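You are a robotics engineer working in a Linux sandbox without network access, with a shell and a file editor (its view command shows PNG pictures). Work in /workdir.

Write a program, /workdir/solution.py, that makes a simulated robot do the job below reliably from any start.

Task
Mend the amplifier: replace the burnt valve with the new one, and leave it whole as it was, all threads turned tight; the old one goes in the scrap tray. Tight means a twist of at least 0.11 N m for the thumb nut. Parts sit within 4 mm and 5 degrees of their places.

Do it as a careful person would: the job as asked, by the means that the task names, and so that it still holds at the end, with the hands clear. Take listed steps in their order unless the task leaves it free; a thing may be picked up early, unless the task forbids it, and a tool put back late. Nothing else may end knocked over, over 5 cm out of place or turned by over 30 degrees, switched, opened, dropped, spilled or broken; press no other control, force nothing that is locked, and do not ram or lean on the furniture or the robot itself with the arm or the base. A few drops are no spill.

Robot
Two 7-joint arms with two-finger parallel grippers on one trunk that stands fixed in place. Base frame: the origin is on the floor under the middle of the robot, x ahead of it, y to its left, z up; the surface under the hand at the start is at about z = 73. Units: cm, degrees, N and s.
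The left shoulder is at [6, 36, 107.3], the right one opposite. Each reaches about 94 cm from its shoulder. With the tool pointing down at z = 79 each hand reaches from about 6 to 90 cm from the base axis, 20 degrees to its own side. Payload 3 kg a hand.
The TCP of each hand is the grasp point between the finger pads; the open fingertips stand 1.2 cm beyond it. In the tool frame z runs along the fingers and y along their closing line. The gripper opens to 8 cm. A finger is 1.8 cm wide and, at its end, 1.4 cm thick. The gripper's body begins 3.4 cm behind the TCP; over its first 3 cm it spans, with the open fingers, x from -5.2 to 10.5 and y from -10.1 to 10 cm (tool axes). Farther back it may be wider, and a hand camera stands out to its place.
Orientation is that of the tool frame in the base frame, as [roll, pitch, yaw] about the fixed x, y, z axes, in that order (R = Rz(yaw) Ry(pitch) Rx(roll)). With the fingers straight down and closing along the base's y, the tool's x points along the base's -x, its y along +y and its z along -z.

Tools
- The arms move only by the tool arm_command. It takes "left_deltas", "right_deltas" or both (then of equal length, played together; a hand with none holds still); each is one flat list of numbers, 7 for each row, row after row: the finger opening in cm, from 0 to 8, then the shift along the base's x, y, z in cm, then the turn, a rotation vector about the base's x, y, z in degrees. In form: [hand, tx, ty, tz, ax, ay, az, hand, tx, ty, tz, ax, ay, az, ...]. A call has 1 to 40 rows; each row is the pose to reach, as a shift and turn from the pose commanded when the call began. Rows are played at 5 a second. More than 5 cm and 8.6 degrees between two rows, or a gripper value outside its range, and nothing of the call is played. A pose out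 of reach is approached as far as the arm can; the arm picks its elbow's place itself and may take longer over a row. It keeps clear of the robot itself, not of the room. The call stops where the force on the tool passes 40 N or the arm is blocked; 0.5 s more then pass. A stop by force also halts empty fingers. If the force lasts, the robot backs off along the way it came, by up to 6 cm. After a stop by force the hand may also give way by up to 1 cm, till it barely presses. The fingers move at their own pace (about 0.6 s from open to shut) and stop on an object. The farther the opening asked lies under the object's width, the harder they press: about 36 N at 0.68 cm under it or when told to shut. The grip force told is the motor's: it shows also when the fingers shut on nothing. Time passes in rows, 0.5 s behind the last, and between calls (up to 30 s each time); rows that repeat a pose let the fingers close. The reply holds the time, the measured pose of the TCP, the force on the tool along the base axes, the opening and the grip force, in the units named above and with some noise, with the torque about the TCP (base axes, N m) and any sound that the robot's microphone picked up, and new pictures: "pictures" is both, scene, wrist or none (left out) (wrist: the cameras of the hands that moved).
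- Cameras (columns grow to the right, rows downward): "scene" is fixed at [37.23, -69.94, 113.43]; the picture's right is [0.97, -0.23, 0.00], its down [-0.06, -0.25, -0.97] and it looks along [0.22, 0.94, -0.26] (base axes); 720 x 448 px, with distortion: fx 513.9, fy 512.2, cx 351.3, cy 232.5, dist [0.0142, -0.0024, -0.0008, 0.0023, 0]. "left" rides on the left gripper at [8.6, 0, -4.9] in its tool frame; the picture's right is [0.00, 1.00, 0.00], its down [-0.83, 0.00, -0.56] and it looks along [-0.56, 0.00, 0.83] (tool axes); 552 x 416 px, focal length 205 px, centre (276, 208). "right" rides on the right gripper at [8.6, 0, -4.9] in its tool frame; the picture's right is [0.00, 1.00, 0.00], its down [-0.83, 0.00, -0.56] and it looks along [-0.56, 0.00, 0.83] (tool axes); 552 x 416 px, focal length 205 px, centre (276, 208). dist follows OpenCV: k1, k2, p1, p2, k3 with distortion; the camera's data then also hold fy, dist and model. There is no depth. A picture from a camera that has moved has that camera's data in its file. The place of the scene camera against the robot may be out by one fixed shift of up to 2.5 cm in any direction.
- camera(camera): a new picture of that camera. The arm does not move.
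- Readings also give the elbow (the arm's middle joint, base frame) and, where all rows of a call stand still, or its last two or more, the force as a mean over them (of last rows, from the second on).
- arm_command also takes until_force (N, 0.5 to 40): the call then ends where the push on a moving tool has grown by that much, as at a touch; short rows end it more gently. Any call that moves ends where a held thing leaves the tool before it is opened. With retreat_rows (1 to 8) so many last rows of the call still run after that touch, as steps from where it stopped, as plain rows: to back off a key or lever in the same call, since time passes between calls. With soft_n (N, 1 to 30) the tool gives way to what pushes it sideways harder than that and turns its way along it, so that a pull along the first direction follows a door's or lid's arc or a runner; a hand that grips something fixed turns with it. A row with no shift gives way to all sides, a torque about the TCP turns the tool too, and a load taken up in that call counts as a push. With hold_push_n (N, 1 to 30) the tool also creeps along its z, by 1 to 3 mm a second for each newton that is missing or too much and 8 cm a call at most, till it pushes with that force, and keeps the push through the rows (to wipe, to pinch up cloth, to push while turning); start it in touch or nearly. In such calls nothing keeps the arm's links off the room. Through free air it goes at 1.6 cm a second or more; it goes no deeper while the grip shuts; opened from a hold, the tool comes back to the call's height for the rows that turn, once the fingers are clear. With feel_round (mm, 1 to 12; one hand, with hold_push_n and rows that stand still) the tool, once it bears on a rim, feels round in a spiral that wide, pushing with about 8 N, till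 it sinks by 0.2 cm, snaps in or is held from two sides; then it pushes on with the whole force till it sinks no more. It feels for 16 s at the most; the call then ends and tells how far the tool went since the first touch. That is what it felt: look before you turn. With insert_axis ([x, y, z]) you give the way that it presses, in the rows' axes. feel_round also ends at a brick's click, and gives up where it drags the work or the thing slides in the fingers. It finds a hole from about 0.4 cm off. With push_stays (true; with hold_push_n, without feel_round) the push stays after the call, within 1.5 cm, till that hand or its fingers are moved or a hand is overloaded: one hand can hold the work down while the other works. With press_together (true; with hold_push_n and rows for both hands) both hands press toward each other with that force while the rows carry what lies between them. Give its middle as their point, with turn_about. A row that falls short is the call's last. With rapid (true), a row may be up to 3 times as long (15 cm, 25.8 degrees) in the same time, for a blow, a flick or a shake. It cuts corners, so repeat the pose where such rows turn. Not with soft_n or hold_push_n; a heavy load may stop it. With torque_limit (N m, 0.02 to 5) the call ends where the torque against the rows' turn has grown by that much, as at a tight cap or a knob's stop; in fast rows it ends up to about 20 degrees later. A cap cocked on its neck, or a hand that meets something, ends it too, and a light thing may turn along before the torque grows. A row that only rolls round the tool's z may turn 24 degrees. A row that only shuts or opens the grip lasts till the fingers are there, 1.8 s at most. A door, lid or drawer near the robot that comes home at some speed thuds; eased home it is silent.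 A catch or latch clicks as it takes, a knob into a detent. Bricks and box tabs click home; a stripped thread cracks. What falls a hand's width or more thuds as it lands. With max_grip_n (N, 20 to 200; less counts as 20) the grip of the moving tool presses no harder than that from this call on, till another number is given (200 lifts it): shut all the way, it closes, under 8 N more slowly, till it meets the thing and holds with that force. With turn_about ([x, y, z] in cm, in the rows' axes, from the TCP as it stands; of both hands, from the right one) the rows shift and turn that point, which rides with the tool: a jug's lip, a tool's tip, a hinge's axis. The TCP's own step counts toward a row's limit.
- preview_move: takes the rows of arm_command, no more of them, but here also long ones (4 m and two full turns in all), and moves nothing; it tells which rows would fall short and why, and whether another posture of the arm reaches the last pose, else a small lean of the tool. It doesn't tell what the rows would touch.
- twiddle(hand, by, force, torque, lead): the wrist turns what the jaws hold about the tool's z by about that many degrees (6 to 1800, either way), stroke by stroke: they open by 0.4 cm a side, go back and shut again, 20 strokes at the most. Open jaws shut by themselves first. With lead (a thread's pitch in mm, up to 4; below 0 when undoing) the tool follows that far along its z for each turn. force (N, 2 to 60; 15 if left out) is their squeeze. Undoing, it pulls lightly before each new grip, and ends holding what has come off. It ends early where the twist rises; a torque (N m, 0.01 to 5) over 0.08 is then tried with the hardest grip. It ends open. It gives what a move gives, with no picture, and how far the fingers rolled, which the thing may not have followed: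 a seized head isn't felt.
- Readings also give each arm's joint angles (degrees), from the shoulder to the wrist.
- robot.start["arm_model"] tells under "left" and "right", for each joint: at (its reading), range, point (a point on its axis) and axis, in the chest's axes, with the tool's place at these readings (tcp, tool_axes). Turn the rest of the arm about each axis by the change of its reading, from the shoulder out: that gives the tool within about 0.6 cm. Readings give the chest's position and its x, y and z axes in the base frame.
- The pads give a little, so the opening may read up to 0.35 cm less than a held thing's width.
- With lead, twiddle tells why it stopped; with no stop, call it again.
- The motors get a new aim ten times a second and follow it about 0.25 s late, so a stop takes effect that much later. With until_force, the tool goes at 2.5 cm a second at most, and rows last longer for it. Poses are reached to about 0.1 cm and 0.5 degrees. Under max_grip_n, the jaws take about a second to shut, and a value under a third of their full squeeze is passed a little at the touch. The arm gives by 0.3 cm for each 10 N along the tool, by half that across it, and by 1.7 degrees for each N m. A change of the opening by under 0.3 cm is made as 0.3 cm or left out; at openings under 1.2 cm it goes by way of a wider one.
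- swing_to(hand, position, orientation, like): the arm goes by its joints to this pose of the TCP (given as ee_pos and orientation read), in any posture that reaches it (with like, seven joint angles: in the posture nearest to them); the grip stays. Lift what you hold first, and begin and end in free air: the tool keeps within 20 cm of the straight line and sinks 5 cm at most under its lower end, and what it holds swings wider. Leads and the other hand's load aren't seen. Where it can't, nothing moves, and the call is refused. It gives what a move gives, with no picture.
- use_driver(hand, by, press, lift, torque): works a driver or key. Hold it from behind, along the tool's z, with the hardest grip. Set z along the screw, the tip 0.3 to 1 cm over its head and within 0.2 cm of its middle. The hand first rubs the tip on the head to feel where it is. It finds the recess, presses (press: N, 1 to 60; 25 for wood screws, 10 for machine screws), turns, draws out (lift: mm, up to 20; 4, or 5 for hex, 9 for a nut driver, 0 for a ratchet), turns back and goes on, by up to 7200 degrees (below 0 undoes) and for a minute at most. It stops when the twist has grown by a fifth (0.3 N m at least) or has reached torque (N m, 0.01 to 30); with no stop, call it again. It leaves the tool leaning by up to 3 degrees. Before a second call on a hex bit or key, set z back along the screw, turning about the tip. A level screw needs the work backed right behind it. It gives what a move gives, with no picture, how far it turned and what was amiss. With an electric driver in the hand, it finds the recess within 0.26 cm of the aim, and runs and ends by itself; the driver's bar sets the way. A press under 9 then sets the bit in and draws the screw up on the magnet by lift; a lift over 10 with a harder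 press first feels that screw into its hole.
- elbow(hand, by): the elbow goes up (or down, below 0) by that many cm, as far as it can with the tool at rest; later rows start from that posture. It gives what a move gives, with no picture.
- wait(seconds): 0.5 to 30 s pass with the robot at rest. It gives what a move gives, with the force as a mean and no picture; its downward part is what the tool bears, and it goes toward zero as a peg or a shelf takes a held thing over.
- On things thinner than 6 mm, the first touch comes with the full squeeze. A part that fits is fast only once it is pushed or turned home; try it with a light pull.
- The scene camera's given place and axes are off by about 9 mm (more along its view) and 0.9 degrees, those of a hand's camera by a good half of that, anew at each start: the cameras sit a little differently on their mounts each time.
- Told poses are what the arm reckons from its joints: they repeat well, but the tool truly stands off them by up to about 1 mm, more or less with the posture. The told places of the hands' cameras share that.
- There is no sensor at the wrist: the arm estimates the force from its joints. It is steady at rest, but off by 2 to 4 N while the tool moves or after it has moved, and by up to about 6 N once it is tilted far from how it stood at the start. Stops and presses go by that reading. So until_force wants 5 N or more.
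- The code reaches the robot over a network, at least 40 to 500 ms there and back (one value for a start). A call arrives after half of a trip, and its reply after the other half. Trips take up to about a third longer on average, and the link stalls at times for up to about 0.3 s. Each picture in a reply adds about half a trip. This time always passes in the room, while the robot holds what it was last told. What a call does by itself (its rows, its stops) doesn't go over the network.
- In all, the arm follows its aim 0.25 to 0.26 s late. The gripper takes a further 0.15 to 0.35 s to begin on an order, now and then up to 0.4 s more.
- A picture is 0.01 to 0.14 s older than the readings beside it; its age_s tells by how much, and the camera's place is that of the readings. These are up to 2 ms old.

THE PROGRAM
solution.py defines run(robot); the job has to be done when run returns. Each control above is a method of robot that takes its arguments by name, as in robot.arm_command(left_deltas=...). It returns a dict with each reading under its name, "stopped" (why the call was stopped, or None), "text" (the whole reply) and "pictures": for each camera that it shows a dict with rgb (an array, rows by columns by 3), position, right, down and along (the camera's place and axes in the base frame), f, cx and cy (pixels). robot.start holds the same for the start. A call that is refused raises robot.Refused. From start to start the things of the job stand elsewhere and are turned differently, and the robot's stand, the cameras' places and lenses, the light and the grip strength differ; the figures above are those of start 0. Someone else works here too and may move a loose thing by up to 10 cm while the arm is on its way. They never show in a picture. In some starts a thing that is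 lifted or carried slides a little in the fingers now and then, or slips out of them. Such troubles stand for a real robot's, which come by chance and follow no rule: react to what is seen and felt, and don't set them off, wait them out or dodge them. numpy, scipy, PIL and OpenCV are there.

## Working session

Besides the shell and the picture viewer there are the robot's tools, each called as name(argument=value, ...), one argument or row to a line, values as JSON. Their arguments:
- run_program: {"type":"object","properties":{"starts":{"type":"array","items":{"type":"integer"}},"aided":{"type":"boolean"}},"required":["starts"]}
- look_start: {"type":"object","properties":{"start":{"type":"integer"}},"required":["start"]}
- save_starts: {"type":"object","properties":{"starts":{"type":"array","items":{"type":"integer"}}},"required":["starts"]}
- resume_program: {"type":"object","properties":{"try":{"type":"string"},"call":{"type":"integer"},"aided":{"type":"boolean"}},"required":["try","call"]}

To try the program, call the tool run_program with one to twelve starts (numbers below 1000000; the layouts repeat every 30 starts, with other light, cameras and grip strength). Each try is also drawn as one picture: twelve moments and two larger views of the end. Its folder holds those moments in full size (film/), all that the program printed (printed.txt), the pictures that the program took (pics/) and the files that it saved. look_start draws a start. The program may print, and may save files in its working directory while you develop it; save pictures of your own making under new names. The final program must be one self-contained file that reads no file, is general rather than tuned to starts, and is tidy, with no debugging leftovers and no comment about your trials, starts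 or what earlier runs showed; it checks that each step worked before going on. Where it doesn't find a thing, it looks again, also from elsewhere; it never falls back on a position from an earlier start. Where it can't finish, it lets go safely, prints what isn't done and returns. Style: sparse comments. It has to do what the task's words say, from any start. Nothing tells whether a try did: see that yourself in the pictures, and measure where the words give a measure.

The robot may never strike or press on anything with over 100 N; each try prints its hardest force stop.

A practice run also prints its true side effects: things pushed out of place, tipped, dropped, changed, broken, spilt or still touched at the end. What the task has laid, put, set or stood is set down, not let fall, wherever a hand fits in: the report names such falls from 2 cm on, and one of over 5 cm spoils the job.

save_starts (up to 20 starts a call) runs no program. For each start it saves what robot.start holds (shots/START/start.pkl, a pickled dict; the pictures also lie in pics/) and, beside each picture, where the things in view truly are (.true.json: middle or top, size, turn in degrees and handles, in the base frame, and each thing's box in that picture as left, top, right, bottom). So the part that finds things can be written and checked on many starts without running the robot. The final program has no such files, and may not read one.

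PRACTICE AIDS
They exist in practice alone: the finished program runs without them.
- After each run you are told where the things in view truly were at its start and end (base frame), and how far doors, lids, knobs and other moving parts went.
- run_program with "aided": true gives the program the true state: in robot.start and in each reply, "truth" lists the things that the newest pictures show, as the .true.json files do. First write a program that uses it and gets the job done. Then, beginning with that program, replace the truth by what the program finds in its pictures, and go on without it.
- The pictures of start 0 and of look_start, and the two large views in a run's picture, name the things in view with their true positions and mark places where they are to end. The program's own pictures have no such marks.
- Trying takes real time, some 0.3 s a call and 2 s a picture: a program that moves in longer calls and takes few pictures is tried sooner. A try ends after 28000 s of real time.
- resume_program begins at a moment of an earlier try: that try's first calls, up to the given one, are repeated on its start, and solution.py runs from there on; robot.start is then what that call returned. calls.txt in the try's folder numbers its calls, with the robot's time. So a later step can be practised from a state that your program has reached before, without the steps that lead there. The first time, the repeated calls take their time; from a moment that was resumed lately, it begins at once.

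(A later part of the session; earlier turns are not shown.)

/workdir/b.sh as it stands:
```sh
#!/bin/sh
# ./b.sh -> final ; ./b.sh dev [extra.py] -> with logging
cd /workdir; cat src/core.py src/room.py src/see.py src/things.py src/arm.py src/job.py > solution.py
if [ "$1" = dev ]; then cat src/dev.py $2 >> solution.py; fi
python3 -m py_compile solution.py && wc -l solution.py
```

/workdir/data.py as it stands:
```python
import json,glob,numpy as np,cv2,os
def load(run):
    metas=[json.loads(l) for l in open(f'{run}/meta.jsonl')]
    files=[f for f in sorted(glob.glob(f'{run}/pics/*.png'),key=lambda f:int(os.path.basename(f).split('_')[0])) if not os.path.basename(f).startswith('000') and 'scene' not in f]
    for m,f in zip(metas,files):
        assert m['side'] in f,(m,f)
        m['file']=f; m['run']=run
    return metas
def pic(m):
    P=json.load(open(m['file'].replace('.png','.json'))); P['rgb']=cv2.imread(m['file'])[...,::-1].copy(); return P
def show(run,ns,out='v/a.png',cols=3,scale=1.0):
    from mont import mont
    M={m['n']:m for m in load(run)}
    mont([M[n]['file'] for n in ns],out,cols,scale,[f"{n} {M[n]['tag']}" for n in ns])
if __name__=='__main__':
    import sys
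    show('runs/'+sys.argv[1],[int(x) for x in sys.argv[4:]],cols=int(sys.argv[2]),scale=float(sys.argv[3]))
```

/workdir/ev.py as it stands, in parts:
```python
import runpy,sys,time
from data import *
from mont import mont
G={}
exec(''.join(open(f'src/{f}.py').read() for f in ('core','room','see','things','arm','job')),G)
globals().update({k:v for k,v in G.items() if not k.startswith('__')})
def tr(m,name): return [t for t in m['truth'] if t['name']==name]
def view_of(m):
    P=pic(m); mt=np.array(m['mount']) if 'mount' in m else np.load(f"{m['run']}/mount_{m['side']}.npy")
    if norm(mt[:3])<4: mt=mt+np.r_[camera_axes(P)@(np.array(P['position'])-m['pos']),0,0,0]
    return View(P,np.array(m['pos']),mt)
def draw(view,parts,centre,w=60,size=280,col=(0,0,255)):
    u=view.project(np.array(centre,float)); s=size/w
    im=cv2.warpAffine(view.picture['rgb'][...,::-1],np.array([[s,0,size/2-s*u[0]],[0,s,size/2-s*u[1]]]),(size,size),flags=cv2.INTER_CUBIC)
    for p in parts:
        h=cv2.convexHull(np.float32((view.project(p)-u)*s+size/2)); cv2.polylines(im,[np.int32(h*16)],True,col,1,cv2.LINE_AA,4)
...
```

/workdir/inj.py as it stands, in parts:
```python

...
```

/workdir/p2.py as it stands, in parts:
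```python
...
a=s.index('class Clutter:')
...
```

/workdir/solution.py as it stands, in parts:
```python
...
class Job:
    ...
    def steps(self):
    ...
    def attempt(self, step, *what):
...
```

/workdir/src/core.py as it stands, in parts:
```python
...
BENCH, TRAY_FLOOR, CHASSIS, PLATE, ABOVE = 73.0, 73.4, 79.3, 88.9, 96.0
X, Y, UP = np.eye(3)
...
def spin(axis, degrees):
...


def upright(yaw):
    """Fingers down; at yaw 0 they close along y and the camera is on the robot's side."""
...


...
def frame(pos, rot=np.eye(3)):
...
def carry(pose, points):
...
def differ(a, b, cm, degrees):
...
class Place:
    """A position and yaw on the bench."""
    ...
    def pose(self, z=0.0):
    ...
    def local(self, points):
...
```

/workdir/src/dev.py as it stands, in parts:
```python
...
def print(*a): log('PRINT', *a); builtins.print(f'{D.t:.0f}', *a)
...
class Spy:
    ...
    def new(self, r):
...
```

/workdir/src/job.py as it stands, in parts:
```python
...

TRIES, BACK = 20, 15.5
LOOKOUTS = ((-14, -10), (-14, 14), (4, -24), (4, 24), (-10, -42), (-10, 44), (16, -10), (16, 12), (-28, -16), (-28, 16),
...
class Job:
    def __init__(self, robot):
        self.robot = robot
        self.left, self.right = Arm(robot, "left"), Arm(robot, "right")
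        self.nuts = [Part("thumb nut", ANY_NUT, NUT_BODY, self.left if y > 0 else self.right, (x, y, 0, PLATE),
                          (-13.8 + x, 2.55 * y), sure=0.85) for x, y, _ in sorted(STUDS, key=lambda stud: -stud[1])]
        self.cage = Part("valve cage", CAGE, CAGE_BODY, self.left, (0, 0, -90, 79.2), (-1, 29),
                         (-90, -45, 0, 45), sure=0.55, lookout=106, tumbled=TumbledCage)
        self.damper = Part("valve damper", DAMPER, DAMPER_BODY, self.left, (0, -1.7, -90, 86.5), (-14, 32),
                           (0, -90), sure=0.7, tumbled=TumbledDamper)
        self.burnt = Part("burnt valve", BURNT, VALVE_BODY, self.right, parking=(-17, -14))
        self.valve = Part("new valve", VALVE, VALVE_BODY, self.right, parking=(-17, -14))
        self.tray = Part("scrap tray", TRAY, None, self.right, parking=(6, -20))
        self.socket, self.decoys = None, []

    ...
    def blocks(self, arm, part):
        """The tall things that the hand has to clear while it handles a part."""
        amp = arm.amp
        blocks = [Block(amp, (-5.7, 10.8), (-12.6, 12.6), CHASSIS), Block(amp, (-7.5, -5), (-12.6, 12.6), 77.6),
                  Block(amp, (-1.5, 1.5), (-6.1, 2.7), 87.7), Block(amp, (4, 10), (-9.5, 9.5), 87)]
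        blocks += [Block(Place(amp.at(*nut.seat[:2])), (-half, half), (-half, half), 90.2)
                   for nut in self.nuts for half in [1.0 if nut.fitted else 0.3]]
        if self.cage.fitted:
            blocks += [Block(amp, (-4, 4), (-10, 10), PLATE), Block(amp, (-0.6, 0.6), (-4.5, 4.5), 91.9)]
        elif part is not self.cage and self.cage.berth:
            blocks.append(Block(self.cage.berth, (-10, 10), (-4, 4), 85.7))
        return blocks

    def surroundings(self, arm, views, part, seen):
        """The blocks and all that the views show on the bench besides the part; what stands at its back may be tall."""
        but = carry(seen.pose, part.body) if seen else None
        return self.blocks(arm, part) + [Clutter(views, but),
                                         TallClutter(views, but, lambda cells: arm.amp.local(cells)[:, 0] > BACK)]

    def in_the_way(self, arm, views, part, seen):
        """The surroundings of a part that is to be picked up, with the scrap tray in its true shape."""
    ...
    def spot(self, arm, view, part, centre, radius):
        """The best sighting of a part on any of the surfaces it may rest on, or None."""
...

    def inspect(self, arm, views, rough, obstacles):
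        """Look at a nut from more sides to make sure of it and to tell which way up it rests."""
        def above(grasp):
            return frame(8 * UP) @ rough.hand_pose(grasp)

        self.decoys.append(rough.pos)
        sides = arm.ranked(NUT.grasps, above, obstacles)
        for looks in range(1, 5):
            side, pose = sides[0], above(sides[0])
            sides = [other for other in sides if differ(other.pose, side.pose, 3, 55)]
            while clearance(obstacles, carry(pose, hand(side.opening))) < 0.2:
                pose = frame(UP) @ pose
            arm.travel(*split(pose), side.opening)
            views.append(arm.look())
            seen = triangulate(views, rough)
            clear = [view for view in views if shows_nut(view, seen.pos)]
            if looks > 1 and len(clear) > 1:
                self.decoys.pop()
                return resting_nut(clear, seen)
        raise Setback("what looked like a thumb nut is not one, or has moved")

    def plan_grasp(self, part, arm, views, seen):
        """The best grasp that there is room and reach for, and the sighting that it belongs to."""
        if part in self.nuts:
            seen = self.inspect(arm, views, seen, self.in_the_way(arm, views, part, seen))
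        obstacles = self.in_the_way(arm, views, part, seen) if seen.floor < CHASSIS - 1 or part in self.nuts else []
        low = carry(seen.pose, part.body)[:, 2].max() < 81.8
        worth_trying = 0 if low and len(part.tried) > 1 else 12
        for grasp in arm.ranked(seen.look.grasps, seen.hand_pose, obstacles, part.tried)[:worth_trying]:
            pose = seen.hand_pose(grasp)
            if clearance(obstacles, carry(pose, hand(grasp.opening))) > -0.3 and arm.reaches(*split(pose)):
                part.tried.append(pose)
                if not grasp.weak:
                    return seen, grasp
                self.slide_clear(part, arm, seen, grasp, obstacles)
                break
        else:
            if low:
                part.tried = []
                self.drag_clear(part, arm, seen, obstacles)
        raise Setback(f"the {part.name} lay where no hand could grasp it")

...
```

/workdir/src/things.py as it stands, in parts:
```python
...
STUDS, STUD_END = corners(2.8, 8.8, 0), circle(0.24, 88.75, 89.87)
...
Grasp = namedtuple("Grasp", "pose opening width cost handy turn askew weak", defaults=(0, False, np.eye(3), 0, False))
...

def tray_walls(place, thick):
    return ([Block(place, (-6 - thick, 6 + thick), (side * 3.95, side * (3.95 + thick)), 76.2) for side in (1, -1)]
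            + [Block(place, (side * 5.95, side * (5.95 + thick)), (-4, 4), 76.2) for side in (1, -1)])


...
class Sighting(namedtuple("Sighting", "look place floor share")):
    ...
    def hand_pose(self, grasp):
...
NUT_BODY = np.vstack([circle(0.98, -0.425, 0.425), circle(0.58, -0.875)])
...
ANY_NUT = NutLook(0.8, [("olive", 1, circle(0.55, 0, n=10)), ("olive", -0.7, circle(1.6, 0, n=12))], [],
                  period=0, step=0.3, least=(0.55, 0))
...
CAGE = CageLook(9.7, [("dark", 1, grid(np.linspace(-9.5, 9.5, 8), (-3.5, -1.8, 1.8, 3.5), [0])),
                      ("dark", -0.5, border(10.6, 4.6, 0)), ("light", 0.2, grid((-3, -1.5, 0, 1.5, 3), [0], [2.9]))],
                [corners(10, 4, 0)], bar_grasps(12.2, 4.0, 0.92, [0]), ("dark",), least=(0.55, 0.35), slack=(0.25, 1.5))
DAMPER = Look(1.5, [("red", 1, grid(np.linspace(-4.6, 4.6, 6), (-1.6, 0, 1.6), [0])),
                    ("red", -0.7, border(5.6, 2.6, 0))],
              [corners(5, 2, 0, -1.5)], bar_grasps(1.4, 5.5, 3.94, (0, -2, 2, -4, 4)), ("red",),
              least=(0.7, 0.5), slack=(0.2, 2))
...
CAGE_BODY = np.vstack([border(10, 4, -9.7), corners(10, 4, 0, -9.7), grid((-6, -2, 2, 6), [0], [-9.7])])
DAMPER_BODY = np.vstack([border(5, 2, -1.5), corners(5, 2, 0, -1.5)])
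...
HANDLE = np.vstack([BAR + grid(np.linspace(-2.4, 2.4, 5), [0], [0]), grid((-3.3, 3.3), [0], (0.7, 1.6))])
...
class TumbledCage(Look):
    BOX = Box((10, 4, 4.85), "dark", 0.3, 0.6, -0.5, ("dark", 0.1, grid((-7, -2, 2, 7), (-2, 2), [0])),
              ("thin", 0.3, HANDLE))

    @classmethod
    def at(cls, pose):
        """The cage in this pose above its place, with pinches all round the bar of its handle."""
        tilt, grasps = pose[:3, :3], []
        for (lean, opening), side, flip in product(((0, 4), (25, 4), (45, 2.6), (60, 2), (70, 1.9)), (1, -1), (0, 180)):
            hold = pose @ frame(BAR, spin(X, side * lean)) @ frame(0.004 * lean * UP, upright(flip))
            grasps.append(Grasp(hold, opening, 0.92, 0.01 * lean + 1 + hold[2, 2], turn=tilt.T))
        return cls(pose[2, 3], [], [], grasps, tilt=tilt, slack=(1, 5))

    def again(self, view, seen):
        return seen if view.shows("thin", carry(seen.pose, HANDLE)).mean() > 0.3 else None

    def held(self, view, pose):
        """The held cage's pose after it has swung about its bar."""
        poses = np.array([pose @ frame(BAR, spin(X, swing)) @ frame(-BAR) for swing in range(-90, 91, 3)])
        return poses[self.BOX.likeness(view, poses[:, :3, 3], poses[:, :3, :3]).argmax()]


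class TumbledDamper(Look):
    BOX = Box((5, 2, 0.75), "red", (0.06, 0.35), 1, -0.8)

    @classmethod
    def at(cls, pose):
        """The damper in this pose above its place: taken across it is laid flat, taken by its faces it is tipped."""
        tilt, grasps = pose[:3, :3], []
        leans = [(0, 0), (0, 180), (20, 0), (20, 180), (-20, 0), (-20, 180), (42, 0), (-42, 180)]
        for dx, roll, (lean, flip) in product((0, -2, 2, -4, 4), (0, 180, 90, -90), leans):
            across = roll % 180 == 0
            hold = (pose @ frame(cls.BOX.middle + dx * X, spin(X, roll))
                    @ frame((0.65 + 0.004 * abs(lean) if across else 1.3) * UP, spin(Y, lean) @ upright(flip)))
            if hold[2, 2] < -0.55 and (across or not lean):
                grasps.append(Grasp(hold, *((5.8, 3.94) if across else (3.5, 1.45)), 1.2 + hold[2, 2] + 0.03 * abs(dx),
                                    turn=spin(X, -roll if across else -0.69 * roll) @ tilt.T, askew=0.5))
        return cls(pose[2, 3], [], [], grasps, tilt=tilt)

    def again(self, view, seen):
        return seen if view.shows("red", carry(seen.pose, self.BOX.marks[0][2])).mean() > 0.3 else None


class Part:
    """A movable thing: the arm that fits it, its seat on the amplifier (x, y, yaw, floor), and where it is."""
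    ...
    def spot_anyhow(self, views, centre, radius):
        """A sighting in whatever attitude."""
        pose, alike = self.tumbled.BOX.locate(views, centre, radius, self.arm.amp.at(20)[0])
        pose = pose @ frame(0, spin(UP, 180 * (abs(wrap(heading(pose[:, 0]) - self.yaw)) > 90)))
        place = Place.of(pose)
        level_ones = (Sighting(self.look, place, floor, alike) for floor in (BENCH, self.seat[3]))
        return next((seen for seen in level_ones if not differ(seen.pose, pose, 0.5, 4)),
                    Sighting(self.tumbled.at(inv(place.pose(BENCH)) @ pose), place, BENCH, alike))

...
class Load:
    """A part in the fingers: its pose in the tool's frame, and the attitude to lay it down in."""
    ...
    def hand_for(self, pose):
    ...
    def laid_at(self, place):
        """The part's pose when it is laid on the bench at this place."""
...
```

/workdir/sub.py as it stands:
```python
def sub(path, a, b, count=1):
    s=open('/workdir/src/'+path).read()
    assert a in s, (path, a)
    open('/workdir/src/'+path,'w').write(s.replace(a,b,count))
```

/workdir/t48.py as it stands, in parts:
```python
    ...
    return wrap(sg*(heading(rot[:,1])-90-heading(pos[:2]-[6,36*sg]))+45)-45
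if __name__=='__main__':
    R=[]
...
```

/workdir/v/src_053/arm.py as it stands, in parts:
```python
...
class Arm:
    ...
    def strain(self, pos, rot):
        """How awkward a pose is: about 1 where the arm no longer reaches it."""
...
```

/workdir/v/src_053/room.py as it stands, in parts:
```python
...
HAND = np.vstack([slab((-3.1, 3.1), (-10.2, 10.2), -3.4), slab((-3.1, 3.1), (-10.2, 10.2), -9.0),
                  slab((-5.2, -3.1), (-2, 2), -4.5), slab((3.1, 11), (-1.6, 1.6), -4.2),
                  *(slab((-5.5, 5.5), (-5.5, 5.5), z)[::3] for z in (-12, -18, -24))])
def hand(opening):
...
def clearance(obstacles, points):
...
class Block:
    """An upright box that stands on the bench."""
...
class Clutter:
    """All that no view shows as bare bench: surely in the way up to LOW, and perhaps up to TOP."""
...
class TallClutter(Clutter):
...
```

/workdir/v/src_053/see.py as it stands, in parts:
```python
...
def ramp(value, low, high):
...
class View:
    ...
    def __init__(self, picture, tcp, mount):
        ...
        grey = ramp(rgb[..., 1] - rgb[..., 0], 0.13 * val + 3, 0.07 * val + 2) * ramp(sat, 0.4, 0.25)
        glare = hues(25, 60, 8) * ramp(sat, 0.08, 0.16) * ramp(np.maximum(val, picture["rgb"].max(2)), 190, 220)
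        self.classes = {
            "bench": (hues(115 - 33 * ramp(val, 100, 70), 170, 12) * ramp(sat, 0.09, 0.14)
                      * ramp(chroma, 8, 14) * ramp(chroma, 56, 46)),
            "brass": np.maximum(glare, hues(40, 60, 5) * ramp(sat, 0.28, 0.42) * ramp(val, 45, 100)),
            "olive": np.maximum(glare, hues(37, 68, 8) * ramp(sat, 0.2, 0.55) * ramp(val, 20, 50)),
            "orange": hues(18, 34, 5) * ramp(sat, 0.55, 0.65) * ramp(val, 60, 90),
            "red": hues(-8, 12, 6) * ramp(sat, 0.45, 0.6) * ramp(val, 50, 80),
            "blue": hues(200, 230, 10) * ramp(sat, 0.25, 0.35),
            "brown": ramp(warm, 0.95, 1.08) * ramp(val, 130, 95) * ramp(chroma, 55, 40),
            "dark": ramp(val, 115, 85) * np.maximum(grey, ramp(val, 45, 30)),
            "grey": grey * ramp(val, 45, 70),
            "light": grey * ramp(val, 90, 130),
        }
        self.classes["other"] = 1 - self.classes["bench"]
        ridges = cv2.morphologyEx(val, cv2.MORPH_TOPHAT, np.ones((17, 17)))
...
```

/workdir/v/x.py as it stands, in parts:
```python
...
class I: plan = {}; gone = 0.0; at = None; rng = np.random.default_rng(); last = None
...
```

View /workdir/v/a.png

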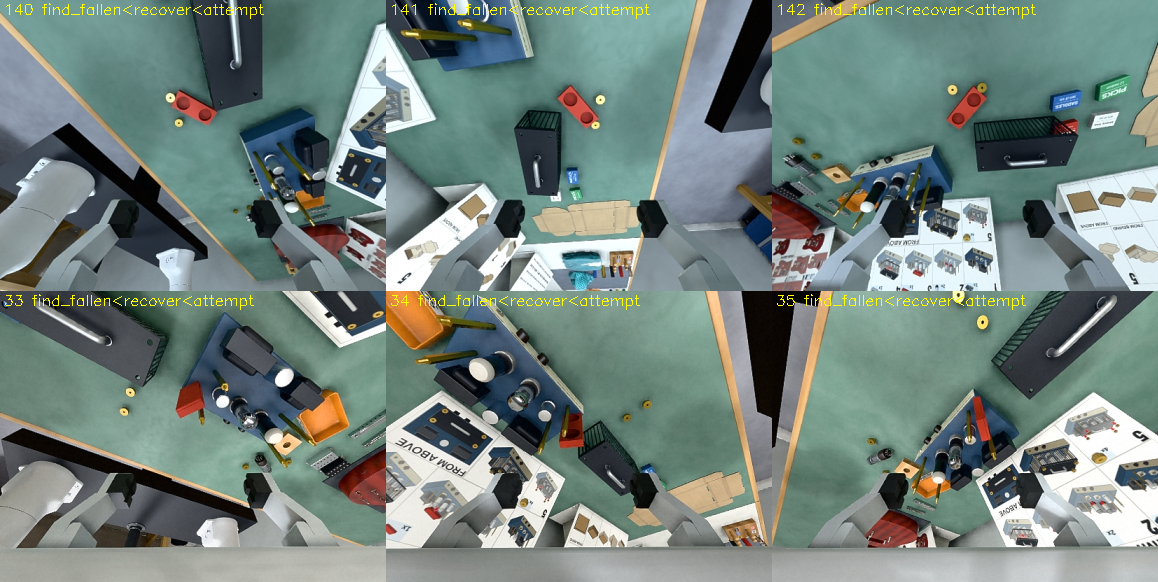

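```bash
cd /workdir; grep -B3 "met something" runs/054_start{83,134}/log.txt | cut -c1-200; cat > t54.py <<'E'
from ev import *
class Stop(Exception): pass
def mkjob(m,berth):
    J=Job.__new__(Job); arms={}
    for side in ('left','right'):
        A=Arm.__new__(Arm); A.side=side; A.sign=1 if side=='left' else -1; A.shoulder=np.array([6,36*A.sign]); A.amp=Place(m['amp'],m['amp'][2]); A.load=None; arms[side]=A
    A=arms[m['side']]; J.left,J.right=arms['left'],arms['right']
    J.nuts=[Part('n',ANY_NUT,NUT_BODY,A,(x,y,0,PLATE)) for x,y,_ in sorted(STUDS,key=lambda s:-s[1])]; J.cage=Part('c',CAGE,CAGE_BODY,A,(0,0,-90,79.2)); J.tray=None
    J.damper=Part("valve damper", DAMPER, DAMPER_BODY, J.left, (0, -1.7, -90, 86.5), (-14, 32),(0, -90), sure=0.7, tumbled=TumbledDamper)
    for p in J.nuts+[J.cage]: p.fitted=False
    J.cage.berth=berth; J.use=lambda a:a; A.reaches=lambda *a:True; A.travel=lambda *a:None
    def touch(z): raise Stop
    A.touch=touch
    return J,A
def replay(run,n,c,berth):
    M={m['n']:m for m in load('runs/'+run)}; J,A=mkjob(M[n],berth); V=[view_of(M[k]) for k in (n-2,n-1,n)]
    seen=J.damper.spot_anyhow(V,np.array(c,float),24); print(run,n,seen.pos.round(2),round(seen.share,2),seen.pose[:3,2].round(2),seen.look is DAMPER)
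    try:
        s,g=J.plan_grasp(J.damper,A,V,seen); P=s.hand_pose(g); print('   grasp',g.cost,g.width,P[:3,3].round(2),'z',P[:3,2].round(2),'x',P[:3,0].round(2),round(clearance(J.in_the_way(A,V,J.damper,seen),carry(P,hand(g.opening))),2))
        L=Load(J.damper,s.look,g)
        for yaw in (0,-90,90,180):
            pos,rot=L.hand_for(L.laid_at(Place([47,35],yaw))); print('      ',yaw,pos.round(1),rot[:,2].round(2),rot[:,0].round(2),round(A.strain(pos,rot),2),round(carry(frame(pos,rot),HAND)[:,2].min(),2))
    except Stop as e:
        import traceback; f=[f for f,_ in traceback.walk_tb(e.__traceback__) if f.f_code.co_name=='drag_clear'][0].f_locals
        print('   drag',f['top'].round(2),f['pos'].round(2),'x',f['rot'][:,0].round(2),f['shift'].round(1),[round(clearance([o],carry(frame(f['pos'],f['rot']),hand(0))),2) for o in f['obstacles']])
    except Setback as e: print('   ',e)
if __name__=='__main__':
    replay('054_start59',142,(52,38,74),Place([62.6,43],-90))
    replay('054_start57',35,(56,9,74),Place([57.6,28],-90))
    replay('054_start83',109,(47,32,74),Place([62.6,28],-90))
    replay('054_start134',38,(52,26,74),Place([57.6,38],-90))
    replay('054_start59',100,(52,49,74),Place([62.6,43],-90))
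E
python3 - <<'E'
from sub import sub
sub('see.py','ramp(sat, 0.45, 0.6) * ramp(val, 50, 80)','ramp(sat, 0.3, 0.42) * ramp(val, 50, 80)')
E
python3 t54.py; grep berth runs/054_start59/log.txt | sed -n 5,6p
```

```text
runs/054_start83/log.txt-   704 c279   #58 again DAMPER [48.97, 16.2, 74.5] yaw -28.3 share 0.98 | err [0.07, -0.1] z 73.7 yaw -28.0 tilt 0
runs/054_start83/log.txt-   706 c281   #59 again DAMPER [48.97, 16.2, 74.5] yaw -28.3 share 0.94 | err [0.07, -0.1] z 73.7 yaw -28.0 tilt 0
runs/054_start83/log.txt-   709 c283    stop left [48.9, 16.18, 76.62] touch
runs/054_start83/log.txt:   709 c283 PRINT Setback: the fingers met something on their way in
--
runs/054_start134/log.txt-   596 c244   #40 again DAMPER [52.32, 26.11, 74.5] yaw -6.5 share 1.00 | err [0.02, 0.01] z 73.7 yaw -7.0 tilt 180
runs/054_start134/log.txt-   598 c246   #41 again DAMPER [52.34, 26.14, 74.5] yaw -6.5 share 0.99 | err [0.04, 0.04] z 73.7 yaw -7.0 tilt 180
runs/054_start134/log.txt-   601 c247    stop left [48.42, 26.62, 75.51] touch
runs/054_start134/log.txt:   601 c247 PRINT Setback: the fingers met something on their way in
054_start59 142 [52.14 37.83 74.5 ] 0.92 [0. 0. 1.] True
   drag [52.14 37.83 75.7 ] [52.14 37.83 75.7 ] x [-1.  0.  0.] [-6.  10.4  0. ] [np.float64(2.84), np.float64(2.01), np.float64(12.91), np.float64(13.02), np.float64(6.94), np.float64(11.76), np.float64(22.75), np.float64(24.66), np.float64(1.26), np.float64(2.8), np.float64(5.104235199577933e+37)]
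054_start57 35 [56.1   9.59 83.7 ] 0.84 [-0.56 -0.83  0.01] False
   grasp 0.6461646228207147 3.94 [56.06  9.57 87.7 ] z [ 0.42  0.61 -0.67] x [-0.38 -0.56 -0.74] 0.03
       0 [43.  35.  74.6] [ 0.67  0.   -0.74] [ 0.74 -0.    0.67] 1.26 74.43
       -90 [47.  39.  74.6] [ 0.   -0.67 -0.74] [-0.   -0.74  0.67] 0.07 74.43
       90 [47.  31.  74.6] [ 0.    0.67 -0.74] [0.   0.74 0.67] 0.01 74.43
       180 [51.  35.  74.6] [-0.67  0.   -0.74] [-0.74  0.    0.67] 0.03 74.43
054_start83 109 [47.12 32.61 74.5 ] 0.87 [0. 0. 1.] True
   grasp 0.0 3.94 [47.12 32.61 74.4 ] z [ 0.  0. -1.] x [-0.66  0.75  0.  ] 1.76
       0 [47.  35.  74.4] [ 0.  0. -1.] [-1.  0.  0.] 0.05 77.8
       -90 [47.  35.  74.4] [ 0.  0. -1.] [-0.  1.  0.] 0.08 77.8
       90 [47.  35.  74.4] [ 0.  0. -1.] [-0. -1.  0.] 0.14 77.8
       180 [47.  35.  74.4] [ 0.  0. -1.] [ 1. -0.  0.] 1.03 77.8
054_start134 38 [52.36 26.15 74.5 ] 0.82 [0. 0. 1.] True
   grasp 0.3 3.94 [48.38 26.59 74.4 ] z [ 0.  0. -1.] x [-0.99  0.11  0.  ] -0.08
       0 [43.  35.  74.4] [ 0.  0. -1.] [-1.  0.  0.] 0.13 77.8
       -90 [47.  39.  74.4] [ 0.  0. -1.] [-0.  1.  0.] 0.08 77.8
       90 [47.  31.  74.4] [ 0.  0. -1.] [-0. -1.  0.] 0.14 77.8
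       180 [51.  35.  74.4] [ 0.  0. -1.] [ 1. -0.  0.] 1.02 77.8
054_start59 100 [52.29 49.12 74.62] 0.93 [0.02 0.14 0.99] False
   drag [52.28 49.02 76.11] [52.28 49.02 76.11] x [-1.  0.  0.] [-0. -2.  0.] [np.float64(12.48), np.float64(12.39), np.float64(23.11), np.float64(19.58), np.float64(16.53), np.float64(19.01), np.float64(33.71), np.float64(35.0), np.float64(1.12), np.float64(3.21), np.float64(5.104235199577933e+37)]
   468 c171   #25 berth [62.6, 43.0] -90.0
   504 c193   #30 berth [49.6, 46.0] 0.0
```

```bash
cd /workdir; awk '$1>595 && $1<617' runs/054_start57/log.txt | cut -c1-220 | head; python3 - <<'E'
import json
last=None
for l in open(f'/workdir/runs/054_start59/meta.jsonl'):
    m=json.loads(l)
    t=[(t['centre'],t['yaw']) for t in m['truth'] if t['name']=='valve cage' and 'centre' in t]
    if t and t!=last: print(m['n'],m['tag'],t); last=t
E
python3 data.py 054_start57 3 0.7 36 37 38
```

```text
   596 c223   #35 anyhow [56.1, 9.6, 83.7] 0.82
   596 c223   #35 fallen left ? [56.13, 9.6, 83.67] yaw -55.8 share 0.82 | err [-0.37, -0.7] z 83.8 yaw 177.0 tilt 90 up [-0.55, -0.83, 0.01] x [0.01, -0.01, -1.0]
   616 c234 PRINT Setback: there is no room to lay the valve damper down
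1 rough_amp<calibrate<attempt [([63.6, 14.0, 85.5], -90.0)]
28 check_amp<take_off<attempt [([62.6, 43.0, 79.3], -90.0)]
```

View /workdir/v/a.png

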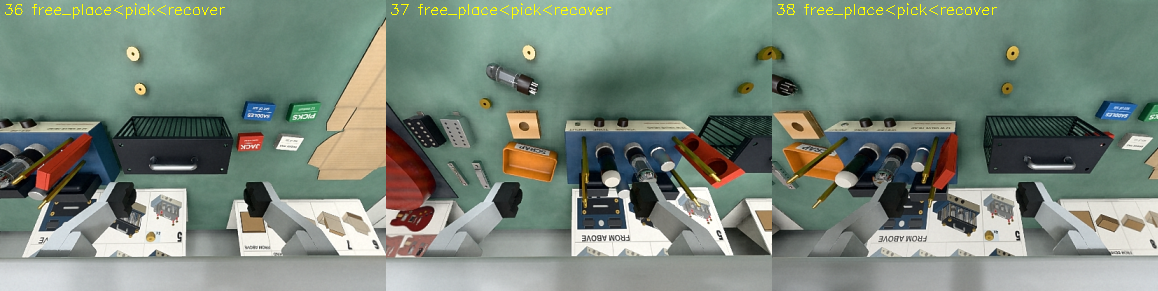

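```bash
cd /workdir; ls runs/054_start59/film | tr '\n' ' '; python3 - <<'E'
from PIL import Image
import glob
fs=sorted(glob.glob('/workdir/runs/054_start59/film/*'))
ims=[Image.open(f) for f in fs]
sel=ims[10:12]
w,h=sel[0].size
M=Image.new('RGB',(2*w,h))
for k,i in enumerate(sel): M.paste(i,((k%2)*w,(k//2)*h))
M.save('/workdir/v/a.png')
E
awk '$1>1498' runs/054_start59/log.txt | grep "stop\|resid\|POST" | cut -c1-200
```

```text
00_0s.png 01_48s.png 02_100s.png 03_142s.png 04_231s.png 05_367s.png 06_577s.png 07_757s.png 08_932s.png 09_1090s.png 10_1345s.png 11_1646s.png   1533 c746    stop left [52.24, 37.73, 78.15] touch
  1567 c760    stop left [52.25, 37.77, 78.24] touch
  1602 c774    stop left [52.19, 37.77, 78.16] touch
  1634 c788    stop left [52.17, 37.88, 78.19] touch
```

View /workdir/v/a.png

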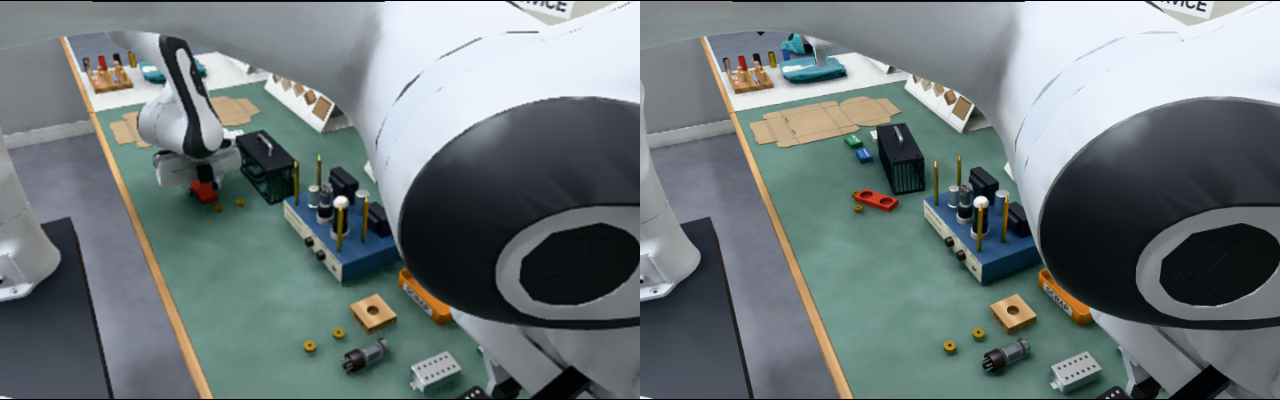

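```bash
cd /workdir; python3 - <<'E'
from sub import sub
sub('things.py','''def tray_walls(place, thick):''','''def cage_block(place):
    return Block(place, (-10, 10), (-4, 4), 85.7)


def tray_walls(place, thick):''')
sub('job.py','''            blocks.append(Block(self.cage.berth, (-10, 10), (-4, 4), 85.7))
''','''            blocks.append(cage_block(self.cage.berth))
''')
sub('job.py','''        but = carry(seen.pose, part.body) if seen else None
        return self.blocks(arm, part) + [Clutter(views, but),
                                         TallClutter(views, but, lambda cells: arm.amp.local(cells)[:, 0] > BACK)]
''','''        but, blocks, cage = carry(seen.pose, part.body) if seen else None, self.blocks(arm, part), self.cage
        if part is not cage and cage.berth and not cage.fitted:
            parked = (CAGE.spot(view, cage.berth.xy, 12) for view in views[:3])
            blocks += [cage_block(each.place) for each in parked if each and each.share > cage.sure]
        return blocks + [Clutter(views, but), TallClutter(views, but, lambda cells: arm.amp.local(cells)[:, 0] > BACK)]
''')
sub('things.py','''@ frame((0.65 + 0.004 * abs(lean) if across else 1.3) * UP, spin(Y, lean) @ upright(flip)))
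            if hold[2, 2] < -0.55 and (across or not lean):
                grasps.append(Grasp(hold, *((5.8, 3.94) if across else (3.5, 1.45)), 1.2 + hold[2, 2] + 0.03 * abs(dx),
                                    turn=spin(X, -roll if across else -0.69 * roll) @ tilt.T, askew=0.5))
''','''@ frame((0.9 if across else 1.3) * UP, spin(Y, lean) @ upright(flip)))
            turn = spin(UP, flip) @ spin(X, -roll if across else -0.69 * roll) @ tilt.T
            if hold[2, 2] < -0.55 and (across or not lean):
                grasps.append(Grasp(hold, *((5.8, 3.94) if across else (3.5, 1.45)), 1.2 + hold[2, 2] + 0.03 * abs(dx),
                                    turn=turn, askew=0.5))
''')
sub('things.py','''              ("thin", 0.3, HANDLE))
''','''              ("thin", 0.3, HANDLE))
    LEVEL = 0.5, 4
''')
sub('things.py','''(0.06, 0.35), 1, -0.8)
''','''(0.06, 0.35), 1, -0.8)
    LEVEL = 0.45, 12
''')
sub('things.py','''not differ(seen.pose, pose, 0.5, 4)),''','''not differ(seen.pose, pose, *self.tumbled.LEVEL)),''')
E
awk 'length>120' src/{core,room,see,things,arm,job}.py; python3 t54.py | cut -c1-230
```

```text
054_start59 142 [52.09 37.82 74.5 ] 0.92 [0. 0. 1.] True
   drag [52.09 37.82 75.7 ] [51.59 36.82 75.7 ] x [-1.  0.  0.] [-6.  10.4  0. ] [np.float64(3.2), np.float64(2.05), np.float64(12.38), np.float64(13.11), np.float64(6.79), np.float64(11.93), np.float64(21.91), np.float64(24.01), 
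054_start57 35 [56.12  9.59 83.71] 0.84 [-0.55 -0.83  0.01] False
   grasp 0.647089416834513 3.94 [56.01  9.5  87.71] z [ 0.42  0.61 -0.67] x [-0.37 -0.56 -0.74] 0.07
       0 [51.  35.  74.6] [-0.67 -0.   -0.74] [-0.74  0.    0.67] 0.03 74.51
       -90 [47.  31.  74.6] [-0.    0.67 -0.74] [0.   0.74 0.67] 0.01 74.51
       90 [47.  39.  74.6] [-0.   -0.67 -0.74] [-0.   -0.74  0.67] 0.07 74.51
       180 [43.  35.  74.6] [ 0.67 -0.   -0.74] [ 0.74 -0.    0.67] 1.27 74.51
054_start83 109 [47.08 32.6  74.5 ] 0.87 [0. 0. 1.] True
   grasp 0.0 3.94 [47.08 32.6  74.4 ] z [ 0.  0. -1.] x [-0.66  0.75  0.  ] 0.99
       0 [47.  35.  74.4] [ 0.  0. -1.] [-1.  0.  0.] 0.05 77.8
       -90 [47.  35.  74.4] [ 0.  0. -1.] [-0.  1.  0.] 0.08 77.8
       90 [47.  35.  74.4] [ 0.  0. -1.] [-0. -1.  0.] 0.14 77.8
       180 [47.  35.  74.4] [ 0.  0. -1.] [ 1. -0.  0.] 1.03 77.8
054_start134 38 [52.36 26.23 74.5 ] 0.82 [0. 0. 1.] True
   grasp 0.3 3.94 [48.38 26.66 74.4 ] z [ 0.  0. -1.] x [-0.99  0.11  0.  ] -0.09
       0 [43.  35.  74.4] [ 0.  0. -1.] [-1.  0.  0.] 0.13 77.8
       -90 [47.  39.  74.4] [ 0.  0. -1.] [-0.  1.  0.] 0.08 77.8
       90 [47.  31.  74.4] [ 0.  0. -1.] [-0. -1.  0.] 0.14 77.8
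       180 [51.  35.  74.4] [ 0.  0. -1.] [ 1. -0.  0.] 1.02 77.8
054_start59 100 [52.29 49.13 74.5 ] 0.93 [0. 0. 1.] True
   grasp 0.3 3.94 [48.32 49.67 74.4 ] z [ 0.  0. -1.] x [-0.99  0.14  0.  ] 2.83
       0 [43.  35.  74.4] [ 0.  0. -1.] [-1.  0.  0.] 0.13 77.8
       -90 [47.  39.  74.4] [ 0.  0. -1.] [-0.  1.  0.] 0.08 77.8
       90 [47.  31.  74.4] [ 0.  0. -1.] [-0. -1.  0.] 0.14 77.8
       180 [51.  35.  74.4] [ 0.  0. -1.] [ 1. -0.  0.] 1.02 77.8
```

```bash
cd /workdir; cat > e20.py <<'E'
def experiment(robot):
    job = Job(robot); steps = job.steps(); R = I.rng
    for k, s in enumerate(steps[:7]):
        if not job.attempt(*s[1:]): print('FAILED', s[0]); return
    for k in range(4):
        I.plan['valve damper'] = [(lambda A: True, (3, 13))]
        if not job.attempt(job.take_off, job.damper): print('FAILED off'); break
        if k < 3 and not job.attempt(job.put_back, job.damper): print('FAILED back'); break
    job.attempt(job.finish)
E
cat inj.py e20.py > v/x.py; ./b.sh dev v/x.py; python3 -c "import solution"; sed -i 's/^TRIES, BACK = 20/TRIES, BACK = 7/' solution.py
```

```text
2001 solution.py
```

run_program(
  starts=[83,135,136,137,138],
  aided=true,
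)

```text
start 83: the program ran to its end; ended at 1219 s after 604 calls; force stops 0; side effects: none; picture: runs/055_start83/film.png
truly, at the start (base frame, cm): valve cage middle [63.6, -1.0, 85.5], turned -90.0 degrees; valve middle [63.6, 0.2, 83.3], turned -90.0 degrees; valve middle [51.2, 9.5, 74.6], turned 114.0 degrees; thumb nut middle [60.8, 7.8, 89.5], turned -90.0 degrees; thumb nut middle [66.4, 7.8, 89.5], turned -90.0 degrees; thumb nut middle [60.8, -9.8, 89.5], turned -90.0 degrees; thumb nut middle [66.4, -9.8, 89.5], turned -90.0 degrees; burnt valve middle [63.6, -5.6, 83.3], turned -90.0 degrees; scrap top [73.3, -24.0, 73.4], turned -90.0 degrees; valve amp middle [66.2, -1.0, 81.4], turned -90.0 degrees; leaflet middle [90.1, 3.8, 86.3], turned -86.0 degrees; valve holder middle [60.3, -22.5, 73.9], turned -90.0 degrees
truly, at the end (base frame, cm): valve damper middle [46.6, 30.9, 73.7], turned -90.0 degrees; valve cage middle [62.6, 28.0, 79.3], turned -90.0 degrees; valve middle [63.6, 0.2, 83.3], turned -90.0 degrees; valve middle [55.0, 12.7, 74.6], turned 37.0 degrees; thumb nut middle [47.0, 21.4, 73.6], turned -75.0 degrees; thumb nut middle [52.6, 21.3, 73.6], turned -87.0 degrees; thumb nut middle [47.0, -23.5, 73.6], turned -84.0 degrees; thumb nut middle [52.6, -23.5, 73.6], turned -77.0 degrees; burnt valve middle [63.6, -5.6, 83.3], turned -90.0 degrees; scrap top [73.3, -24.0, 73.4], turned -90.0 degrees; saddle box middle [57.1, 45.0, 73.8], turned -94.0 degrees; pick tin middle [57.3, 54.5, 73.8], turned -85.0 degrees; open-coil pickup middle [61.8, -44.5, 74.2], turned -87.0 degrees; covered pickup middle [61.8, -37.3, 74.2], turned -94.0 degrees; jack box middle [64.7, 44.8, 73.9], turned -87.0 degrees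; brown parts box right front ear middle [40.4, 63.9, 73.1], turned to -0.0 degrees (shut 90.0, open 0.0)
truly, parts that move: brown parts box right side turns from 90 (shut) to 0 (open) degrees: 0 at the start, 0 to 0 on the way, 0 at the end; brown parts box right back ear turns from 90 (shut) to 0 (open) degrees: 0 at the start, 0 to 0 on the way, 0 at the end; brown parts box right lid wing turns from 90 (shut) to 0 (open) degrees: 0 at the start, 0 to 0 on the way, 0 at the end; brown parts box right front ear turns from 90 (shut) to 0 (open) degrees: -0 at the start, -0 to -0 on the way, -0 at the end
525 Setback: the valve damper slipped out of the fingers
787 Setback: the valve damper did not find its seat
868 Setback: the valve damper slipped out of the fingers
988 Setback: the valve damper slipped out of the fingers
1126 Setback: the valve damper slipped out of the fingers

start 135: the program ran to its end; ended at 1249 s after 671 calls; force stops 0; side effects: none; picture: runs/055_start135/film.png
truly, at the start (base frame, cm): valve cage middle [58.6, 9.0, 85.5], turned -90.0 degrees; valve middle [58.6, 10.2, 83.3], turned -90.0 degrees; valve middle [45.5, -0.7, 74.6], turned 11.0 degrees; thumb nut middle [55.8, 17.8, 89.5], turned -90.0 degrees; thumb nut middle [61.4, 17.8, 89.5], turned -90.0 degrees; thumb nut middle [55.8, 0.2, 89.5], turned -90.0 degrees; thumb nut middle [61.4, 0.2, 89.5], turned -90.0 degrees; burnt valve middle [58.6, 4.4, 83.3], turned -90.0 degrees; scrap top [68.3, -14.0, 73.4], turned -90.0 degrees; covered pickup middle [56.8, -27.3, 74.2], turned -94.0 degrees; scrap tray middle [68.3, -14.0, 74.6], turned -90.0 degrees; tailpiece middle [71.3, -28.0, 73.7], turned -93.0 degrees; open-coil pickup middle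 [56.8, -34.5, 74.2], turned -87.0 degrees; valve holder middle [55.3, -12.5, 73.9], turned -90.0 degrees; guitar bridge middle [70.8, -34.5, 73.6], turned -86.0 degrees; valve amp middle [61.1, 9.0, 81.4], turned -90.0 degrees
truly, at the end (base frame, cm): valve damper middle [43.1, 48.4, 73.7], turned 180.0 degrees; valve middle [58.6, 10.2, 83.3], turned -90.0 degrees; valve middle [45.5, -0.7, 74.6], turned 11.0 degrees; thumb nut middle [41.9, -13.4, 73.6], turned -83.0 degrees; thumb nut middle [47.6, -13.4, 73.6], turned -95.0 degrees; burnt valve middle [58.6, 4.4, 83.3], turned -90.0 degrees; scrap top [68.3, -14.0, 73.4], turned -90.0 degrees; open-coil pickup middle [56.8, -34.5, 74.2], turned -87.0 degrees; covered pickup middle [56.8, -27.3, 74.2], turned -94.0 degrees; guitar body middle [65.7, -63.0, 77.0], turned -90.0 degrees; guitar bridge middle [70.8, -34.5, 73.6], turned -86.0 degrees
truly, parts that move: brown parts box right side turns from 90 (shut) to 0 (open) degrees: 0 at the start, 0 to 0 on the way, 0 at the end; brown parts box right back ear turns from 90 (shut) to 0 (open) degrees: 0 at the start, 0 to 0 on the way, 0 at the end; brown parts box right front ear turns from 90 (shut) to 0 (open) degrees: -0 at the start, -0 to -0 on the way, -0 at the end
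510 Setback: the valve damper slipped out of the fingers
693 Setback: the valve damper did not find its seat
776 Setback: the valve damper slipped out of the fingers
909 Setback: the valve damper slipped out of the fingers
1093 Setback: the valve damper did not find its seat
1177 Setback: the valve damper slipped out of the fingers

start 136: the program ran to its end; ended at 1661 s after 810 calls; force stops 0; side effects: none; picture: runs/055_start136/film.png
truly, at the start (base frame, cm): valve cage middle [58.6, 14.0, 85.5], turned -90.0 degrees; valve middle [58.6, 15.2, 83.3], turned -90.0 degrees; valve middle [47.3, 5.5, 74.5], turned 130.0 degrees; thumb nut middle [55.8, 22.8, 89.5], turned -90.0 degrees; thumb nut middle [61.4, 22.8, 89.5], turned -90.0 degrees; thumb nut middle [55.8, 5.2, 89.5], turned -90.0 degrees; thumb nut middle [61.4, 5.2, 89.5], turned -90.0 degrees; burnt valve middle [58.6, 9.4, 83.3], turned -90.0 degrees; scrap top [68.3, -9.0, 73.4], turned -90.0 degrees; valve amp middle [61.2, 14.0, 81.4], turned -90.0 degrees; covered pickup middle [56.8, -22.3, 74.2], turned -94.0 degrees; valve holder middle [55.3, -7.5, 73.9], turned -90.0 degrees; open-coil pickup middle [56.8, -29.5, 74.2], turned -87.0 degrees
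truly, at the end (base frame, cm): valve damper middle [44.5, 49.0, 73.7], turned 0.0 degrees; valve cage middle [57.6, 43.1, 79.3], turned -90.0 degrees; valve middle [58.6, 15.2, 83.3], turned -90.0 degrees; valve middle [47.7, 4.7, 74.6], turned -34.0 degrees; thumb nut middle [47.9, 42.4, 73.6], turned -80.0 degrees; thumb nut middle [47.7, 36.4, 73.6], turned -78.0 degrees; thumb nut middle [42.0, -8.5, 73.6], turned -85.0 degrees; thumb nut middle [47.6, -8.4, 73.6], turned -88.0 degrees; burnt valve middle [58.6, 9.4, 83.3], turned -90.0 degrees; scrap top [68.3, -9.0, 73.4], turned -90.0 degrees; saddle box middle [52.1, 60.0, 73.8], turned -94.0 degrees; open-coil pickup middle [56.8, -29.5, 74.2], turned -87.0 degrees; jack box middle [59.7, 59.8, 73.9], turned -87.0 degrees; guitar body middle [65.7, -58.0, 77.0], turned -90.0 degrees; pick tin middle [52.3, 69.5, 73.8], turned -85.0 degrees; covered pickup middle [56.8, -22.3, 74.2], turned -94.0 degrees
truly, parts that move: brown parts box right back ear turns from 90 (shut) to 0 (open) degrees: 0 at the start, 0 to 0 on the way, 0 at the end; brown parts box right side turns from 90 (shut) to 0 (open) degrees: 0 at the start, 0 to 0 on the way, 0 at the end; brown parts box right lid wing turns from 90 (shut) to 0 (open) degrees: 0 at the start, 0 to 0 on the way, 0 at the end; brown parts box right front ear turns from 90 (shut) to 0 (open) degrees: -0 at the start, -0 to -0 on the way, -0 at the end
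539 Setback: the valve damper slipped out of the fingers
728 Setback: the valve damper did not find its seat
772 Setback: the valve damper slipped out of the fingers
843 Setback: the valve damper is no longer where it was seen
876 Setback: the valve damper lay where no hand could grasp it
953 Setback: the valve damper slipped out of the fingers
1098 Setback: the valve damper slipped out of the fingers
1155 Setback: the valve damper lay where no hand could grasp it
1336 Setback: the valve damper did not find its seat
1351 Setback: the valve damper slipped out of the fingers
1476 Setback: the valve damper slipped out of the fingers
1511 Setback: the valve damper lay where no hand could grasp it
1533 Setback: the valve damper lay where no hand could grasp it
1557 Setback: the valve damper lay where no hand could grasp it
1580 Setback: the valve damper lay where no hand could grasp it

start 137: the program ran to its end; ended at 1087 s after 465 calls; force stops 6, the hardest at 66 N; side effects: none; picture: runs/055_start137/film.png
truly, at the start (base frame, cm): valve cage middle [63.6, 14.0, 85.5], turned -90.0 degrees; valve middle [63.6, 15.2, 83.3], turned -90.0 degrees; valve middle [50.4, 18.6, 74.5], turned -149.0 degrees; thumb nut middle [60.8, 22.8, 89.5], turned -90.0 degrees; thumb nut middle [66.4, 22.8, 89.5], turned -90.0 degrees; thumb nut middle [60.8, 5.2, 89.5], turned -90.0 degrees; thumb nut middle [66.4, 5.2, 89.5], turned -90.0 degrees; burnt valve middle [63.6, 9.4, 83.3], turned -90.0 degrees; scrap top [73.3, -9.0, 73.4], turned -90.0 degrees; valve holder middle [60.3, -7.5, 73.9], turned -90.0 degrees; covered pickup middle [61.8, -22.3, 74.2], turned -94.0 degrees; scrap tray middle [73.3, -9.0, 74.6], turned -90.0 degrees;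 open-coil pickup middle [61.8, -29.5, 74.2], turned -87.0 degrees; valve amp middle [66.1, 14.0, 81.4], turned -90.0 degrees; tailpiece middle [76.3, -23.0, 73.7], turned -93.0 degrees
truly, at the end (base frame, cm): valve damper middle [58.9, 29.8, 75.0], turned 16.0 degrees; valve cage middle [62.6, 43.0, 79.3], turned -90.0 degrees; valve middle [63.6, 15.2, 83.3], turned -90.0 degrees; valve middle [46.3, 20.1, 74.5], turned 66.0 degrees; thumb nut middle [47.0, 36.5, 73.6], turned -79.0 degrees; thumb nut middle [52.6, 36.5, 73.6], turned -76.0 degrees; thumb nut middle [47.0, -8.4, 73.6], turned -91.0 degrees; thumb nut middle [52.6, -8.4, 73.6], turned -85.0 degrees; burnt valve middle [63.6, 9.4, 83.3], turned -90.0 degrees; scrap top [73.3, -9.0, 73.4], turned -90.0 degrees; saddle box middle [57.1, 60.0, 73.8], turned -94.0 degrees; open-coil pickup middle [61.8, -29.5, 74.2], turned -87.0 degrees; jack box middle [64.7, 59.8, 73.9], turned -87.0 degrees; guitar body middle [70.7, -58.0, 77.0], turned -90.0 degrees; pick tin middle [57.3, 69.5, 73.8], turned -85.0 degrees; covered pickup middle [61.8, -22.3, 74.2], turned -94.0 degrees
truly, parts that move: brown parts box right side turns from 90 (shut) to 0 (open) degrees: 0 at the start, 0 to 0 on the way, 0 at the end; brown parts box right back ear turns from 90 (shut) to 0 (open) degrees: 0 at the start, 0 to 0 on the way, 0 at the end; brown parts box right front ear turns from 90 (shut) to 0 (open) degrees: -0 at the start, -0 to -0 on the way, -0 at the end; brown parts box right lid wing turns from 90 (shut) to 0 (open) degrees: 0 at the start, 0 to 0 on the way, 0 at the end
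542 Setback: the valve damper slipped out of the fingers
670 Setback: the valve damper slipped out of the fingers
714 Setback: the valve damper lay where no hand could grasp it
845 Setback: the valve damper slipped out of the fingers
895 Setback: the left hand did not get where it was sent
932 Setback: the left hand did not get where it was sent
965 Setback: the left hand did not get where it was sent
999 Setback: the left hand did not get where it was sent
1033 Setback: the left hand did not get where it was sent
1068 Setback: the left hand did not get where it was sent
1068 FAILED off

start 138: the program ran to its end; ended at 1172 s after 638 calls; force stops 0; side effects: none; picture: runs/055_start138/film.png
truly, at the start (base frame, cm): valve cage middle [58.6, 14.0, 85.5], turned -90.0 degrees; valve middle [58.6, 15.2, 83.3], turned -90.0 degrees; valve middle [41.0, -10.4, 74.5], turned 137.0 degrees; thumb nut middle [55.8, 22.8, 89.5], turned -90.0 degrees; thumb nut middle [61.4, 22.8, 89.5], turned -90.0 degrees; thumb nut middle [55.8, 5.2, 89.5], turned -90.0 degrees; thumb nut middle [61.4, 5.2, 89.5], turned -90.0 degrees; burnt valve middle [58.6, 9.4, 83.3], turned -90.0 degrees; scrap top [68.3, -9.0, 73.4], turned -90.0 degrees; valve amp middle [61.2, 14.0, 81.4], turned -90.0 degrees
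truly, at the end (base frame, cm): valve damper middle [44.8, 58.0, 73.7], turned 90.0 degrees; valve cage middle [57.7, 43.0, 79.3], turned -90.0 degrees; valve middle [58.6, 15.2, 83.3], turned -90.0 degrees; valve middle [41.0, -10.4, 74.5], turned 137.0 degrees; thumb nut middle [44.9, -2.4, 73.6], turned -79.0 degrees; thumb nut middle [47.6, -8.4, 73.6], turned -86.0 degrees; burnt valve middle [58.6, 9.4, 83.3], turned -90.0 degrees; scrap top [68.3, -9.0, 73.4], turned -90.0 degrees; open-coil pickup middle [56.8, -29.5, 74.2], turned -87.0 degrees; guitar body middle [65.7, -58.0, 77.0], turned -90.0 degrees; covered pickup middle [56.8, -22.3, 74.2], turned -94.0 degrees
truly, parts that move: brown parts box right side turns from 90 (shut) to 0 (open) degrees: 0 at the start, 0 to 0 on the way, 0 at the end; brown parts box right back ear turns from 90 (shut) to 0 (open) degrees: 0 at the start, 0 to 0 on the way, 0 at the end; brown parts box right front ear turns from 90 (shut) to 0 (open) degrees: -0 at the start, -0 to -0 on the way, -0 at the end; brown parts box right lid wing turns from 90 (shut) to 0 (open) degrees: 0 at the start, 0 to 0 on the way, 0 at the end
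503 Setback: the valve damper slipped out of the fingers
680 Setback: the valve damper did not find its seat
762 Setback: the valve damper slipped out of the fingers
890 Setback: the valve damper slipped out of the fingers
1096 Setback: the valve damper slipped out of the fingers
```

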